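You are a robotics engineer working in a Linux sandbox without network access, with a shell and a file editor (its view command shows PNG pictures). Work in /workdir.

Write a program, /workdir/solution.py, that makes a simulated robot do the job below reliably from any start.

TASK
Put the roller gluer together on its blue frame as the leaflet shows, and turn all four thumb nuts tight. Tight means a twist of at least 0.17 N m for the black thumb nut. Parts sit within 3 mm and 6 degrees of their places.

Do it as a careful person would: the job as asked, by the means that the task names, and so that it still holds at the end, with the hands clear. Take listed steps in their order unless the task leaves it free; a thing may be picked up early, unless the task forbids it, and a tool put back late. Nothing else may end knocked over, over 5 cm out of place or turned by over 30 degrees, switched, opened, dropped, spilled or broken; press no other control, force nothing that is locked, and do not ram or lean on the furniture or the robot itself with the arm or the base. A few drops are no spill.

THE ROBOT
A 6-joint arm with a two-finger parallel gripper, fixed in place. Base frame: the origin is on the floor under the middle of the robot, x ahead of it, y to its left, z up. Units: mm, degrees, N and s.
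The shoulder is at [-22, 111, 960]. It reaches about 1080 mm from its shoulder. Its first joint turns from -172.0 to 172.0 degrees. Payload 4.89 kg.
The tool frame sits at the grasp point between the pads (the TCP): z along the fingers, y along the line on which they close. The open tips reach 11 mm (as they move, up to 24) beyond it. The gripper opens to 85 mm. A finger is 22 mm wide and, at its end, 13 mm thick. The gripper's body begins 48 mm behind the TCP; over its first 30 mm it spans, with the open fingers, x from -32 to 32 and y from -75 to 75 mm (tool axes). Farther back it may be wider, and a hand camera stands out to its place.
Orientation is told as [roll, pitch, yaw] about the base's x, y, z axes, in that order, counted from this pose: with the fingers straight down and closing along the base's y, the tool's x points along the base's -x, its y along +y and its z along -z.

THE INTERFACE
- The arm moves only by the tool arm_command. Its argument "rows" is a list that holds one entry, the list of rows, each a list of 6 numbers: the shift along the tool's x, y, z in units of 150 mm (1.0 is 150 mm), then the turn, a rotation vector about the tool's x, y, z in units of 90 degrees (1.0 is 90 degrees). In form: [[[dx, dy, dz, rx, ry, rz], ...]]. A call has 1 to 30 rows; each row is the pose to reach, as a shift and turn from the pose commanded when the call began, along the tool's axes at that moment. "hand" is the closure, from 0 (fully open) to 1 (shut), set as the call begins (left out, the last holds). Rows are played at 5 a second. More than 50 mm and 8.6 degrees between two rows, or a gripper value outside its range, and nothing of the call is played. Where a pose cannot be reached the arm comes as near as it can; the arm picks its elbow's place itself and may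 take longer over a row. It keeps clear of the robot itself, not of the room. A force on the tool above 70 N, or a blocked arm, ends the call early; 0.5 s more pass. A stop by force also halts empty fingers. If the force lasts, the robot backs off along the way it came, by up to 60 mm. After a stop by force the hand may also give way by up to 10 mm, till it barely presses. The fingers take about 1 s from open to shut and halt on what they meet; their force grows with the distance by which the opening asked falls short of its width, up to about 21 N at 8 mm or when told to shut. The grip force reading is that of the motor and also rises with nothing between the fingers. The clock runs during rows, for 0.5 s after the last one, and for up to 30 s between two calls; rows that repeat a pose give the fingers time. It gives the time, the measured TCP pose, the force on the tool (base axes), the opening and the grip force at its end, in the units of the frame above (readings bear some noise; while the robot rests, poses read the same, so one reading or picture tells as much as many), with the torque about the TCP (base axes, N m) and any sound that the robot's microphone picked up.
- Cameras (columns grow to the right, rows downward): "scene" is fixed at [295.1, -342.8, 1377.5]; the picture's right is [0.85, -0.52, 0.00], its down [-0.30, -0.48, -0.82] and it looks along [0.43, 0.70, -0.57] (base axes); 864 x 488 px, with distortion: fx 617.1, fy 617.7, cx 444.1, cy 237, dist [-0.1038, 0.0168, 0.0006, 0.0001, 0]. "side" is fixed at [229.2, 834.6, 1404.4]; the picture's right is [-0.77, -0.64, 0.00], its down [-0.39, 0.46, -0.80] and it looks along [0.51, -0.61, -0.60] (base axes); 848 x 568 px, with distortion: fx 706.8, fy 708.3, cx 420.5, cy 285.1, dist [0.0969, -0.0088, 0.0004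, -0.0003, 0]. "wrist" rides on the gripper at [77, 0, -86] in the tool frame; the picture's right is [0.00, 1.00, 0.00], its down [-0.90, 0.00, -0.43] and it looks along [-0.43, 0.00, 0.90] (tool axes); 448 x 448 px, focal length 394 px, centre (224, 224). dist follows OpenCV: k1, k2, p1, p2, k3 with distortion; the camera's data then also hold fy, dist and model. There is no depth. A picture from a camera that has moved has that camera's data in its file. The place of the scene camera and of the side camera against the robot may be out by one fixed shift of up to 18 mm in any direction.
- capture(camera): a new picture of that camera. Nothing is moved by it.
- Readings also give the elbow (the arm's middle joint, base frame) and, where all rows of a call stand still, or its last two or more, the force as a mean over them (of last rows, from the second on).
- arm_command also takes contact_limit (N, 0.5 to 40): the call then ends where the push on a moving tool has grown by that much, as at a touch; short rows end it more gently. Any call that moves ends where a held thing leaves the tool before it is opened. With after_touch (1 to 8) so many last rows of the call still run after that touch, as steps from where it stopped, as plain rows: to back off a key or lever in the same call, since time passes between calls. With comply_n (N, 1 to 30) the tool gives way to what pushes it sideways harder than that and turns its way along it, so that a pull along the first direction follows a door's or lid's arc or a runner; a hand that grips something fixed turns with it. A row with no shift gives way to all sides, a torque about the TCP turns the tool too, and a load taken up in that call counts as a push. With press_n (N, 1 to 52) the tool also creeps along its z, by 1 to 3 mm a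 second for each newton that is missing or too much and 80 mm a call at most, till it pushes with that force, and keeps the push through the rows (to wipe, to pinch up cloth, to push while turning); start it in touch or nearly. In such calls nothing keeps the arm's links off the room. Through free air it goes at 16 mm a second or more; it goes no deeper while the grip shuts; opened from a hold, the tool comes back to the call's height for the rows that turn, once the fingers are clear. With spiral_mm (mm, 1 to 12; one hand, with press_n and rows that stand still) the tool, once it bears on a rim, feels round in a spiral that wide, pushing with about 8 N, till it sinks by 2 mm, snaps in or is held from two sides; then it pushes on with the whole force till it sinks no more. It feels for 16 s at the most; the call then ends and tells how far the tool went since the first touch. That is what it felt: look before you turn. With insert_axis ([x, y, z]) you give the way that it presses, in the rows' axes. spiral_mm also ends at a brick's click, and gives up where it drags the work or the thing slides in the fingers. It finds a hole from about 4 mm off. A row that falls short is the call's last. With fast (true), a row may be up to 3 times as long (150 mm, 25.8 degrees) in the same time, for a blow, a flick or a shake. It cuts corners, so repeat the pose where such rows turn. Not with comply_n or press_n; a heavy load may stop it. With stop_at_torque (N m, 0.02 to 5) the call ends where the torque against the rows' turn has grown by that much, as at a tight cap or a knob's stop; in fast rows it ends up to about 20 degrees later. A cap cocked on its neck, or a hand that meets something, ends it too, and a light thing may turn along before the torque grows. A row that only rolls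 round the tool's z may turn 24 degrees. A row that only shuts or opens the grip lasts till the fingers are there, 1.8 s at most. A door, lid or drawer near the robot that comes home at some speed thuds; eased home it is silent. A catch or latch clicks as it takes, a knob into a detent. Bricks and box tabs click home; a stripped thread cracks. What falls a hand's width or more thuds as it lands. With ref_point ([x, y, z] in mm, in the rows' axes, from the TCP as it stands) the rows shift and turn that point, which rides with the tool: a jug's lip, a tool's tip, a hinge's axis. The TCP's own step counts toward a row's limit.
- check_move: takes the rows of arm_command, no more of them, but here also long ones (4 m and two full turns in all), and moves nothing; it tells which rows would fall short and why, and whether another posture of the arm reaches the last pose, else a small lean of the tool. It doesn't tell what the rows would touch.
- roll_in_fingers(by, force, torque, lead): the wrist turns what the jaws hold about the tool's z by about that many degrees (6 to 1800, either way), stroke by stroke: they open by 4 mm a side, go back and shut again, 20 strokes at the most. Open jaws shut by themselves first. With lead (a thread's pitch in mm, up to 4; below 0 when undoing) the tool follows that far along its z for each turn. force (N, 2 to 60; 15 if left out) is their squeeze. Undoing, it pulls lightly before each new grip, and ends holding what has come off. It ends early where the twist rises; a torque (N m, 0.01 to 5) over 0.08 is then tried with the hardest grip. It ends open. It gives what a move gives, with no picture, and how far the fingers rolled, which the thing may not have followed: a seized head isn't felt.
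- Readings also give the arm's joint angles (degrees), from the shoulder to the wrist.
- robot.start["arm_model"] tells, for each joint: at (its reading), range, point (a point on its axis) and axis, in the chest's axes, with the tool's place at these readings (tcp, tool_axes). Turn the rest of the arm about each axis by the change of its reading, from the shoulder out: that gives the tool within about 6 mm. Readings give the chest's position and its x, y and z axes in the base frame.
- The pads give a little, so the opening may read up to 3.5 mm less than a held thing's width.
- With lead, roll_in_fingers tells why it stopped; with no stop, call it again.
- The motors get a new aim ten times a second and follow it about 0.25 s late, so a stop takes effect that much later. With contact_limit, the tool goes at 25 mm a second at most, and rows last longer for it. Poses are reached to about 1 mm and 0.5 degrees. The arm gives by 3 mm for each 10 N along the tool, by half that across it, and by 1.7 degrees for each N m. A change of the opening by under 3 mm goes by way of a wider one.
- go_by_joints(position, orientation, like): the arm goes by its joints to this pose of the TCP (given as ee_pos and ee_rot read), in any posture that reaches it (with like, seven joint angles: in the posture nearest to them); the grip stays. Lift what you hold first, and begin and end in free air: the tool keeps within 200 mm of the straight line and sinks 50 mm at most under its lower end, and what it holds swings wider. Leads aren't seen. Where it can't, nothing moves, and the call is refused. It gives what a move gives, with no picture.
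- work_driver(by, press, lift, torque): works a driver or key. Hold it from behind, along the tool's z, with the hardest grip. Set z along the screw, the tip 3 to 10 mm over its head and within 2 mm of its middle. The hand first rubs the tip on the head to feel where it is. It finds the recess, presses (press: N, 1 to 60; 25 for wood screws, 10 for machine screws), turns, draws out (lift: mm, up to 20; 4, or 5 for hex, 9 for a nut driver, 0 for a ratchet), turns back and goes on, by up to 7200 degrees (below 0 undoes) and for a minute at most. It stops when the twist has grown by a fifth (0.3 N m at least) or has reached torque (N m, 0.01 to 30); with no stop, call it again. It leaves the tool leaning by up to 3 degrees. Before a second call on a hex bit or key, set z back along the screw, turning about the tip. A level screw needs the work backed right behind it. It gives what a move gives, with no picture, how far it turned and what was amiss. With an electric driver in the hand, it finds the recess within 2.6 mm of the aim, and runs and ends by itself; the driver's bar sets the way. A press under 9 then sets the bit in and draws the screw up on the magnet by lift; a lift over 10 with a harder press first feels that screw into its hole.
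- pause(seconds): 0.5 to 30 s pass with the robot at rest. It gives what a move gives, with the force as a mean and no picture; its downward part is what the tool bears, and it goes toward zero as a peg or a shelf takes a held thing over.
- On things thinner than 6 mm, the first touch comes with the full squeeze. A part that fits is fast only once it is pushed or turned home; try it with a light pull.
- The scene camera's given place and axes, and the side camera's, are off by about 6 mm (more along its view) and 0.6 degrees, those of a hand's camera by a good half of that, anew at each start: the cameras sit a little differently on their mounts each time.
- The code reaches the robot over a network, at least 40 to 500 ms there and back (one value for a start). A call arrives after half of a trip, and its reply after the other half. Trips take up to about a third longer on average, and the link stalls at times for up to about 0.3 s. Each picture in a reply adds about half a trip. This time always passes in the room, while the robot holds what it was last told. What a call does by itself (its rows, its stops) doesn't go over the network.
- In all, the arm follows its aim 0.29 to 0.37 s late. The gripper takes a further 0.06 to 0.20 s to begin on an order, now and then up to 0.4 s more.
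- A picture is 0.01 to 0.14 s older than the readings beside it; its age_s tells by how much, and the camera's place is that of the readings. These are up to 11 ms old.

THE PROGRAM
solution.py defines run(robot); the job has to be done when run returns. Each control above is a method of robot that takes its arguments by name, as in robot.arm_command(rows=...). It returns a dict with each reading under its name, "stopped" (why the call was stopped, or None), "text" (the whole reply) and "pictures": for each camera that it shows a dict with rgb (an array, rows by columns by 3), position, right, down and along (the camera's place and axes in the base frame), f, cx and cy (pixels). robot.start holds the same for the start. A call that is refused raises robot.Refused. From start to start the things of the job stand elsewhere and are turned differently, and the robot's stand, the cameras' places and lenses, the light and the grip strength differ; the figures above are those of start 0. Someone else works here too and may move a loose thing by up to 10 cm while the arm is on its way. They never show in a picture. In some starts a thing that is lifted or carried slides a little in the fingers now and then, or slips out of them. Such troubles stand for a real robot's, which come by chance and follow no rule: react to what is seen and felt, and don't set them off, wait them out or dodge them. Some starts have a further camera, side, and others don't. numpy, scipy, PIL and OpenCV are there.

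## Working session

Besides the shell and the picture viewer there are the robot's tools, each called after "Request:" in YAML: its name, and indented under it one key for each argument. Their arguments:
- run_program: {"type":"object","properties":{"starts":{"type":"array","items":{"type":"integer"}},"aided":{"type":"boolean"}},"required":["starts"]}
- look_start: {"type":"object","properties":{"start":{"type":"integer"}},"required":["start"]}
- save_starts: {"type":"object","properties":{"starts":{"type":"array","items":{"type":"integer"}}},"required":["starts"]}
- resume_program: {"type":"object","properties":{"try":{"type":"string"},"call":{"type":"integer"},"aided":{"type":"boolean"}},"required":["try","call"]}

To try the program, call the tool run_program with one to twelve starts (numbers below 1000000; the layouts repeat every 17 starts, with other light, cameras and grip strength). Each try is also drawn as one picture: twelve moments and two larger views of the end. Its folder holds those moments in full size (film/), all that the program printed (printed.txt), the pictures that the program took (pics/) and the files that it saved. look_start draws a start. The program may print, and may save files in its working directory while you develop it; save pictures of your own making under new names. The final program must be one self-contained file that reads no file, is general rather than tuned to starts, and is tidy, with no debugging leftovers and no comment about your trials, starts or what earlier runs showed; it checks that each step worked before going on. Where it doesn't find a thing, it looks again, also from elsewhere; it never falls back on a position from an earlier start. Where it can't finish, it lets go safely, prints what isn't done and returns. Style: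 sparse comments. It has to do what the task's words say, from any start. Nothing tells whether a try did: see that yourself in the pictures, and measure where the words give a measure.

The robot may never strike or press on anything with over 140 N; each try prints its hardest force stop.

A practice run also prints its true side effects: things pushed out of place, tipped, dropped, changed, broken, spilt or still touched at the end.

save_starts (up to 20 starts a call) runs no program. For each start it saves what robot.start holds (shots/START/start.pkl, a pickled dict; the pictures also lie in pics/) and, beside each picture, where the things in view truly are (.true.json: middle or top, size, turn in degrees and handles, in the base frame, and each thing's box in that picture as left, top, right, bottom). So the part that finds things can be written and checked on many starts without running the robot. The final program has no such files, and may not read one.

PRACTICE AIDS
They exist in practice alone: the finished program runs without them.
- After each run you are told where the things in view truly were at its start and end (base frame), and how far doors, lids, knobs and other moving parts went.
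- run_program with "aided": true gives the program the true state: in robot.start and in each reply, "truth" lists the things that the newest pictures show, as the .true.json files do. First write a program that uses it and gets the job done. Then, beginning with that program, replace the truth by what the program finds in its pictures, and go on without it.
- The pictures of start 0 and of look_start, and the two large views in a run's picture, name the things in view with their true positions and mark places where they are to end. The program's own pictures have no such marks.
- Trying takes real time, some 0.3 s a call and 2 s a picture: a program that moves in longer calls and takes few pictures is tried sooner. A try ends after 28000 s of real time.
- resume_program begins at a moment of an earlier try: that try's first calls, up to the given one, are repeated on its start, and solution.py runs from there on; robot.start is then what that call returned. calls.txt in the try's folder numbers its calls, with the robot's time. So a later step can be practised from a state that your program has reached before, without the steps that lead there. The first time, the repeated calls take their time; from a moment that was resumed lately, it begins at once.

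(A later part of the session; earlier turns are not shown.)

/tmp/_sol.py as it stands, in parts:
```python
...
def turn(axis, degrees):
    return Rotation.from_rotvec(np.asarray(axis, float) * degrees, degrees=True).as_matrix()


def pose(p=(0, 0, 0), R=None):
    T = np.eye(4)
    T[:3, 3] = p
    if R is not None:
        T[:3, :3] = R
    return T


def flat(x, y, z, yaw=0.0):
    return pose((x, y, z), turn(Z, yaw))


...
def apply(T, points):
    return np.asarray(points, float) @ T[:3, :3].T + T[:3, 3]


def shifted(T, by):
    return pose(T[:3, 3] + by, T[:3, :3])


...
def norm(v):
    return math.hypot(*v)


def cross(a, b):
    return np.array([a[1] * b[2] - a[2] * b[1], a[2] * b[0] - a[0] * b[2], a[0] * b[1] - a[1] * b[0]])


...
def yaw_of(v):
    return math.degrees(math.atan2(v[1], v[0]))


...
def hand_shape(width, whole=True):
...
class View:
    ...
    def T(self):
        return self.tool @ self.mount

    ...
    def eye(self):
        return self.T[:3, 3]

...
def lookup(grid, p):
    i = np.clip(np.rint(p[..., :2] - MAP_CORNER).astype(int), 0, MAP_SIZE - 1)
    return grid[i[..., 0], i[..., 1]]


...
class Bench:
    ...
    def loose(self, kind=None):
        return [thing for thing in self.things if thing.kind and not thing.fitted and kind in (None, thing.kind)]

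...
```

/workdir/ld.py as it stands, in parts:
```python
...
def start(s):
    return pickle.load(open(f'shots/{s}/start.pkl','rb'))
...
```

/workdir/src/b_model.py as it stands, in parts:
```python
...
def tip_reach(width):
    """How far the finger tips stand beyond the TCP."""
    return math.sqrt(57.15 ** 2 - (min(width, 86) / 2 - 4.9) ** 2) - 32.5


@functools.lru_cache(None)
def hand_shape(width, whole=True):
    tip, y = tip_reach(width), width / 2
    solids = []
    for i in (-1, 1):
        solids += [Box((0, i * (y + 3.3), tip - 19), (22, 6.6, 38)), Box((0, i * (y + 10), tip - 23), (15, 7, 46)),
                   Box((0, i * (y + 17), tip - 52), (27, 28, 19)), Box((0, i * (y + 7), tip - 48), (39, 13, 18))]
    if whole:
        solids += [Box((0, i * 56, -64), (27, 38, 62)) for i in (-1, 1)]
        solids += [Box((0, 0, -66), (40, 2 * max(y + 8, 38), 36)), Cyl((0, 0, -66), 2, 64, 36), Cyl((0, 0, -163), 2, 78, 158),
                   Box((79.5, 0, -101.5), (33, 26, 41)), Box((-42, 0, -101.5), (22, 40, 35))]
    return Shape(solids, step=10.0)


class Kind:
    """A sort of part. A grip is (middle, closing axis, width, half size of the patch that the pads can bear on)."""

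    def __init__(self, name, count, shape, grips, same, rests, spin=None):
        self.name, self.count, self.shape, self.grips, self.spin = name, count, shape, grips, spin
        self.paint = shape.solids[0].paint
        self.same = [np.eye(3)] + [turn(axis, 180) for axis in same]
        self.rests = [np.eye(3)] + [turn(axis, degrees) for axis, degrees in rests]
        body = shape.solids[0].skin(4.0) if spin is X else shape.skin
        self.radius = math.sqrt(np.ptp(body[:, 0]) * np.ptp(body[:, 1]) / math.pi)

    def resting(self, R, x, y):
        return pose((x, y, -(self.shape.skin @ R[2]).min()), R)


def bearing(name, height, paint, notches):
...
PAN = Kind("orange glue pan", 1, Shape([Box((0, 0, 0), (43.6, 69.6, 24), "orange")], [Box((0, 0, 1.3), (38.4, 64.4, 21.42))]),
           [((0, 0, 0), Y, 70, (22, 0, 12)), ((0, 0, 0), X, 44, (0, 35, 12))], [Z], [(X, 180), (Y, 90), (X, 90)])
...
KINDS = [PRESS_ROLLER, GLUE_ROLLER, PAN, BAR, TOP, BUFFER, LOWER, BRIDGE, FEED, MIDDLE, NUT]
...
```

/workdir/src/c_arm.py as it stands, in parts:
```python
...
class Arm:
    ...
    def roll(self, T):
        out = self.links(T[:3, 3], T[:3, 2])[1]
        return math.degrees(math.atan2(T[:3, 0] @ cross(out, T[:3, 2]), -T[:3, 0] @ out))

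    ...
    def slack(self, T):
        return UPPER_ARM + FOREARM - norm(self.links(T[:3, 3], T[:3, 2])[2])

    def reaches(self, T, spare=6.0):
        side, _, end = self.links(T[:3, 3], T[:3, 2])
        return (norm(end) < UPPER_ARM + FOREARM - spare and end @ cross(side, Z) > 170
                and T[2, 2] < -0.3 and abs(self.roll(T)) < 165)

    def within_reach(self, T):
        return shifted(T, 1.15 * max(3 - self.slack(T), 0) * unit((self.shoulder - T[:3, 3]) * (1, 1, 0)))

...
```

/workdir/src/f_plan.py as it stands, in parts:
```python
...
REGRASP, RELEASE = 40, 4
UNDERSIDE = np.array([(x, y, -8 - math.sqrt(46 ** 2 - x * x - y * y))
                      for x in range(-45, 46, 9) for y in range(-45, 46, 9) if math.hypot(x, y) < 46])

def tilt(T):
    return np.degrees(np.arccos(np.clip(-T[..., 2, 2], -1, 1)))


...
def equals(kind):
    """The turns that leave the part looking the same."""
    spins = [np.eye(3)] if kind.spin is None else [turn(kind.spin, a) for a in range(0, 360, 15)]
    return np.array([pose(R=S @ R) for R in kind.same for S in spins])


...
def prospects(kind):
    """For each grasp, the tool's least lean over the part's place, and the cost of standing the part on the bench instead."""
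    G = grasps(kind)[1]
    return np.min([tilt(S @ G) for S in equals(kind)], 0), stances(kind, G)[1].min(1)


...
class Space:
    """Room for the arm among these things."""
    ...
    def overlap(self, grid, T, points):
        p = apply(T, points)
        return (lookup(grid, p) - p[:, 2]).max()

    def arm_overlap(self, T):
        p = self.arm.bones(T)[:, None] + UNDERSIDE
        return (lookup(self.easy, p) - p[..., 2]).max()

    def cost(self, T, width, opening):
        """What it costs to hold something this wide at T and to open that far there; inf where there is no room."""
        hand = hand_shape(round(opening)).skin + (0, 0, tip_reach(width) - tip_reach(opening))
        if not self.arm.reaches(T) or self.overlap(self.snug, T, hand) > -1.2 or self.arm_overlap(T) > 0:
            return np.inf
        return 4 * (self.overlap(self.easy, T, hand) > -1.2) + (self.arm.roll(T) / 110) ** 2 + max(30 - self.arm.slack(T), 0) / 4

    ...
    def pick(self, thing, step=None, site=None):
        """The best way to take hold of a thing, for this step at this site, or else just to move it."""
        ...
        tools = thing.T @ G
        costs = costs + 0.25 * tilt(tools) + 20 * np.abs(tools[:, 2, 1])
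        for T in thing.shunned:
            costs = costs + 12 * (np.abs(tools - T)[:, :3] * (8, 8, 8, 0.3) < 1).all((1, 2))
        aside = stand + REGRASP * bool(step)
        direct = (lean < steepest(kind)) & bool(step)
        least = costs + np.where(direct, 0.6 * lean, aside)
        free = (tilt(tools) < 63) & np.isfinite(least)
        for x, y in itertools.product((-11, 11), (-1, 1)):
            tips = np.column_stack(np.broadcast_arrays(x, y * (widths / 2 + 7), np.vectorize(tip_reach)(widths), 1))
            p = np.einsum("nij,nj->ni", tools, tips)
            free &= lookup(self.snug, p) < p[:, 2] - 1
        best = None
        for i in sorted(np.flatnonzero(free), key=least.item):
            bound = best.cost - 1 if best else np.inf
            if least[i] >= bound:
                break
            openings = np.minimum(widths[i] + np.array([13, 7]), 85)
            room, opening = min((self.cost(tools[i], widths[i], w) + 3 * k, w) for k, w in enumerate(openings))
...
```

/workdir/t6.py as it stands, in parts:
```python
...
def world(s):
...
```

```bash
cd /workdir && python - <<'E'
p='/workdir/src/f_plan.py'; s=open(p).read()
a=s.index('@functools.lru_cache(None)\ndef grasps'); b=s.index('@functools.lru_cache(None)\ndef equals')
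s=s[:a]+'''@functools.lru_cache(None)
def grasps(kind):
    """Costs, poses of the tool in the part's axes, and widths; a broad, square hold near the part's middle is cheapest."""
    found = []
    spins = [np.eye(4)] if kind.spin is None else [pose(R=turn(kind.spin, a)) for a in range(-90, 90, 15)]
    skews, flip = {a: flat(0, 0, 0, a) for a in (-30, -15, 15, 30)}, flat(0, 0, 0, 180)
    for rank, (middle, closing, width, half) in enumerate(kind.grips):
        patch = np.stack(np.meshgrid(*(np.linspace(-h, h, 1 + int(2 * h)) for h in half)), -1).reshape(-1, 3)
        for degrees in range(0, 360, 15 if kind.spin is X else 5):
            z = turn(closing, degrees) @ (-Z if closing is not Z else X)
            x = cross(closing, z)
            across, along = patch @ x, patch @ z
            for depth, aside in itertools.product((3, 5, 6.5, 8, 9.5, 11, 14, 18, 24), (0, -4, 4, -8, 8, -14, 14, -22, 22, -32, 32)):
                tip = along.min() + depth
                touch = (np.abs(across - aside) < 9.5) & (along < tip - 0.9)
                if not touch.any() or tip > along.max() + 14:
                    continue
                bite, breadth = tip - along[touch].min(), max(np.ptp(across[touch]), np.ptp(along[touch]))
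                cost = 6 * rank + 0.4 * abs(aside) + 0.2 * max(11 - bite, 0) ** 2 + 0.1 * abs(depth - 12) + 0.4 * max(9 - breadth, 0) ** 2
                G = pose(middle + aside * x + (tip - tip_reach(width)) * z, np.column_stack([x, closing, z]))
                options = [(cost, S @ G, width) for S in spins if breadth > 3]
                if kind.spin is None and width < 50 and degrees % 15 == 0 and -0.75 < z[2] < -0.45 and breadth > 9:
                    hub = patch[touch].mean(0) + middle
                    options += [(cost + 15 + abs(a), shifted(S @ shifted(G, -hub), hub), width + 0.6 * abs(a)) for a, S in skews.items()]
                found += options + [(c, T @ flip, w) for c, T, w in options]
    return [np.array(column) for column in zip(*found)]


'''+s[b:]
s=s.replace('''-8 - math.sqrt(46 ** 2 - x * x - y * y))
                      for x in range(-45, 46, 9) for y in range(-45, 46, 9) if math.hypot(x, y) < 46])''','''-5 - math.sqrt(41 ** 2 - x * x - y * y))
                      for x in range(-40, 41, 8) for y in range(-40, 41, 8) if math.hypot(x, y) < 41])''')
s=s.replace('''        return 4 * (self.overlap(self.easy, T, hand) > -1.2) + (self.arm.roll(T) / 110) ** 2 + max(30 - self.arm.slack(T), 0) / 4''','''        tight = 4 * (self.overlap(self.easy, T, hand) > -1.2) + max(self.arm_overlap(T) + 15, 0) + max(30 - self.arm.slack(T), 0) / 4
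        return tight + (self.arm.roll(T) / 110) ** 2''')
s=s.replace('''        for x, y in itertools.product((-11, 11), (-1, 1)):
            tips = np.column_stack(np.broadcast_arrays(x, y * (widths / 2 + 7), np.vectorize(tip_reach)(widths), 1))
''','''        for x, y in itertools.product((-11, 11), (-1, 1)):
            tips = np.column_stack(np.broadcast_arrays(x, y * (widths / 2 + 7), tip_reach(widths), 1))
''')
s=s.replace("np.min([tilt(S @ G) for S in equals(kind)], 0), stances","tilt(equals(kind)[::1 if kind.spin is not Z else 24, None] @ G).min(0), stances")
open(p,'w').write(s)
p='/workdir/src/b_model.py'; s=open(p).read()
s=s.replace("return math.sqrt(57.15 ** 2 - (min(width, 86) / 2 - 4.9) ** 2) - 32.5","return np.sqrt(57.15 ** 2 - (np.minimum(width, 86) / 2 - 4.9) ** 2) - 32.5")
open(p,'w').write(s)
p='/workdir/src/c_arm.py'; s=open(p).read()
s=s.replace("def reaches(self, T, spare=6.0)","def reaches(self, T, spare=4.0)").replace("max(3 - self.slack(T), 0)","max(2 - self.slack(T), 0)")
open(p,'w').write(s)
E
cat > t8.py <<'E'
from t6 import *
for k in KINDS:
    t=time.time(); n=len(grasps(k)[0]); t1=time.time(); prospects(k); print(k.name,n,round(t1-t,1),round(time.time()-t1,1))
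arm,B=world(12); sp=Space(arm,B,B.things); th=B.loose(PAN)[0]; t=time.time(); p=sp.pick(th); print(p,time.time()-t)
if p: T=th.T@p.G; print(tilt(T),arm.slack(T),sp.arm_overlap(T))
E
OMP_NUM_THREADS=1 python t8.py
```

```text
green press roller 98520 1.2 1.9
brass glue roller 97800 1.2 0.5
orange glue pan 18536 1.5 0.0
purple guide bar 23672 1.9 0.0
red top bearing 19896 1.4 0.0
yellow rubber buffer 60336 0.7 0.8
brass lower bearing 19896 1.4 0.0
silver bridge plate 14116 1.2 0.0
cream feed plate 5600 0.5 0.0
white middle bearing 20752 1.5 0.0
black thumb nut 62832 0.8 0.5
None 3.143855333328247
```

```bash
cd /workdir && python - <<'E'
p='/workdir/src/f_plan.py'; s=open(p).read()
s=s.replace("for degrees in range(0, 360, 15 if kind.spin is X else 5):","for degrees in range(0, 360, 360 if closing is kind.spin else 10 if kind.spin is X else 5):")
open(p,'w').write(s)
E
cat > t8.py <<'E'
from t6 import *
def why(s,kind,k=0):
    arm,B=world(s); sp=Space(arm,B,B.things); th=B.loose(kind)[k]; c,G,w=grasps(kind); T=th.T@G
    d=(th.T[:3,3]-arm.shoulder); print(s,kind.name,th.T[:3,3],'dist',norm(d[:2]).__round__(),'yaw rel',(yaw_of(th.T[:,0])-yaw_of(d))%180)
    rows=[]
    for i in np.flatnonzero(tilt(T)<63):
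        op=min(w[i]+7,85); hand=hand_shape(round(op)).skin+(0,0,tip_reach(w[i])-tip_reach(op)); sl=arm.slack(T[i])
        if sl>-15 and abs(arm.roll(T[i]))<165:
            p=apply(T[i],hand); o=lookup(sp.snug,p)-p[:,2]
            rows.append((max(4-sl,o.max()+1.2,sp.arm_overlap(T[i])),sl,o.max(),sp.arm_overlap(T[i]),arm.roll(T[i]),tilt(T[i]),w[i],c[i],*G[i][:3,3]))
    print(np.array(sorted(rows)[:10]).round(1))
why(12,PAN)
st=ld.start(12); print(st['arm_model'], st['chest position'], st['elbow'], st['ee_pos'], st['joint angles'])
E
OMP_NUM_THREADS=1 python t8.py
```

```text
12 orange glue pan [-225.09  180.17   12.  ] dist 1067 yaw rel 164.071140379238
[[  0.3   3.7 -13.6  -2.5   8.5  35.   70.   30.9 -31.8   0.   21.1]
 [  1.5   2.5 -12.   -0.9   8.5  35.   70.   13.6 -30.7   0.   19.4]
 [  2.3   1.7 -10.7   0.3   8.5  35.   70.   10.2 -29.8   0.   18.2]
 [  3.2   0.8  -9.5   1.6   8.5  35.   70.    7.8 -29.    0.   17. ]
 [  4.1  -0.1  -8.3   2.8   8.5  35.   70.    6.3 -28.1   0.   15.7]
 [  4.8  -0.8 -17.   -6.    8.5  35.   70.   28.5 -26.9   0.   24.5]
 [  4.9   7.6  -6.1   4.9   8.6  35.   70.   33.3 -36.4   0.   13.6]
 [  5.   -1.   -7.    4.    8.5  35.   70.    5.7 -27.3   0.   14.5]
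 [  6.   -2.  -15.4  -4.3   8.5  35.   70.   11.2 -25.8   0.   22.9]
 [  6.1   6.7  -4.9   6.1   8.6  35.   70.   23.5 -35.5   0.   12.4]]
{'at': [-25.55, -0.36, 0.0, 100.6, 100.26, 90.01, -25.58], 'range': [[-170.0, 170.0], [-95.0, 112.0], [0.0, 0.0], [2.0, 164.0], [-66.0, 273.0], [-170.0, 170.0], [-175.0, 175.0]], 'point': [[60.0, 0.0, 0.0], [119.5, 124.5, 0.0], [119.5, 124.5, 0.0], [60.6, 7.5, 425.0], [408.7, -158.9, 355.2], [463.4, -44.4, 355.2], [553.7, -87.5, 255.3]], 'axis': [[0.0, 0.0, 1.0], [0.4314, 0.9022, 0.0], [0.0, 0.0, 0.0], [0.4314, 0.9022, 0.0], [-0.4314, -0.9022, 0.0], [-0.9022, 0.4314, -0.0001], [0.0001, -0.0002, -1.0]], 'slides': [False, False, False, False, False, False, False], 'tcp': [553.7, -87.5, 113.2], 'tool_axes': [[-1.0, -0.0005, -0.0001], [-0.0005, 1.0, -0.0002], [0.0001, -0.0002, -1.0]]} [0.0, -0.0, 960.1] [62.8, 5.8, 1385.0] [553.8, -87.2, 1073.2] [-25.6, -0.4, 0.0, 100.6, 100.3, 90.0, -25.6]
```

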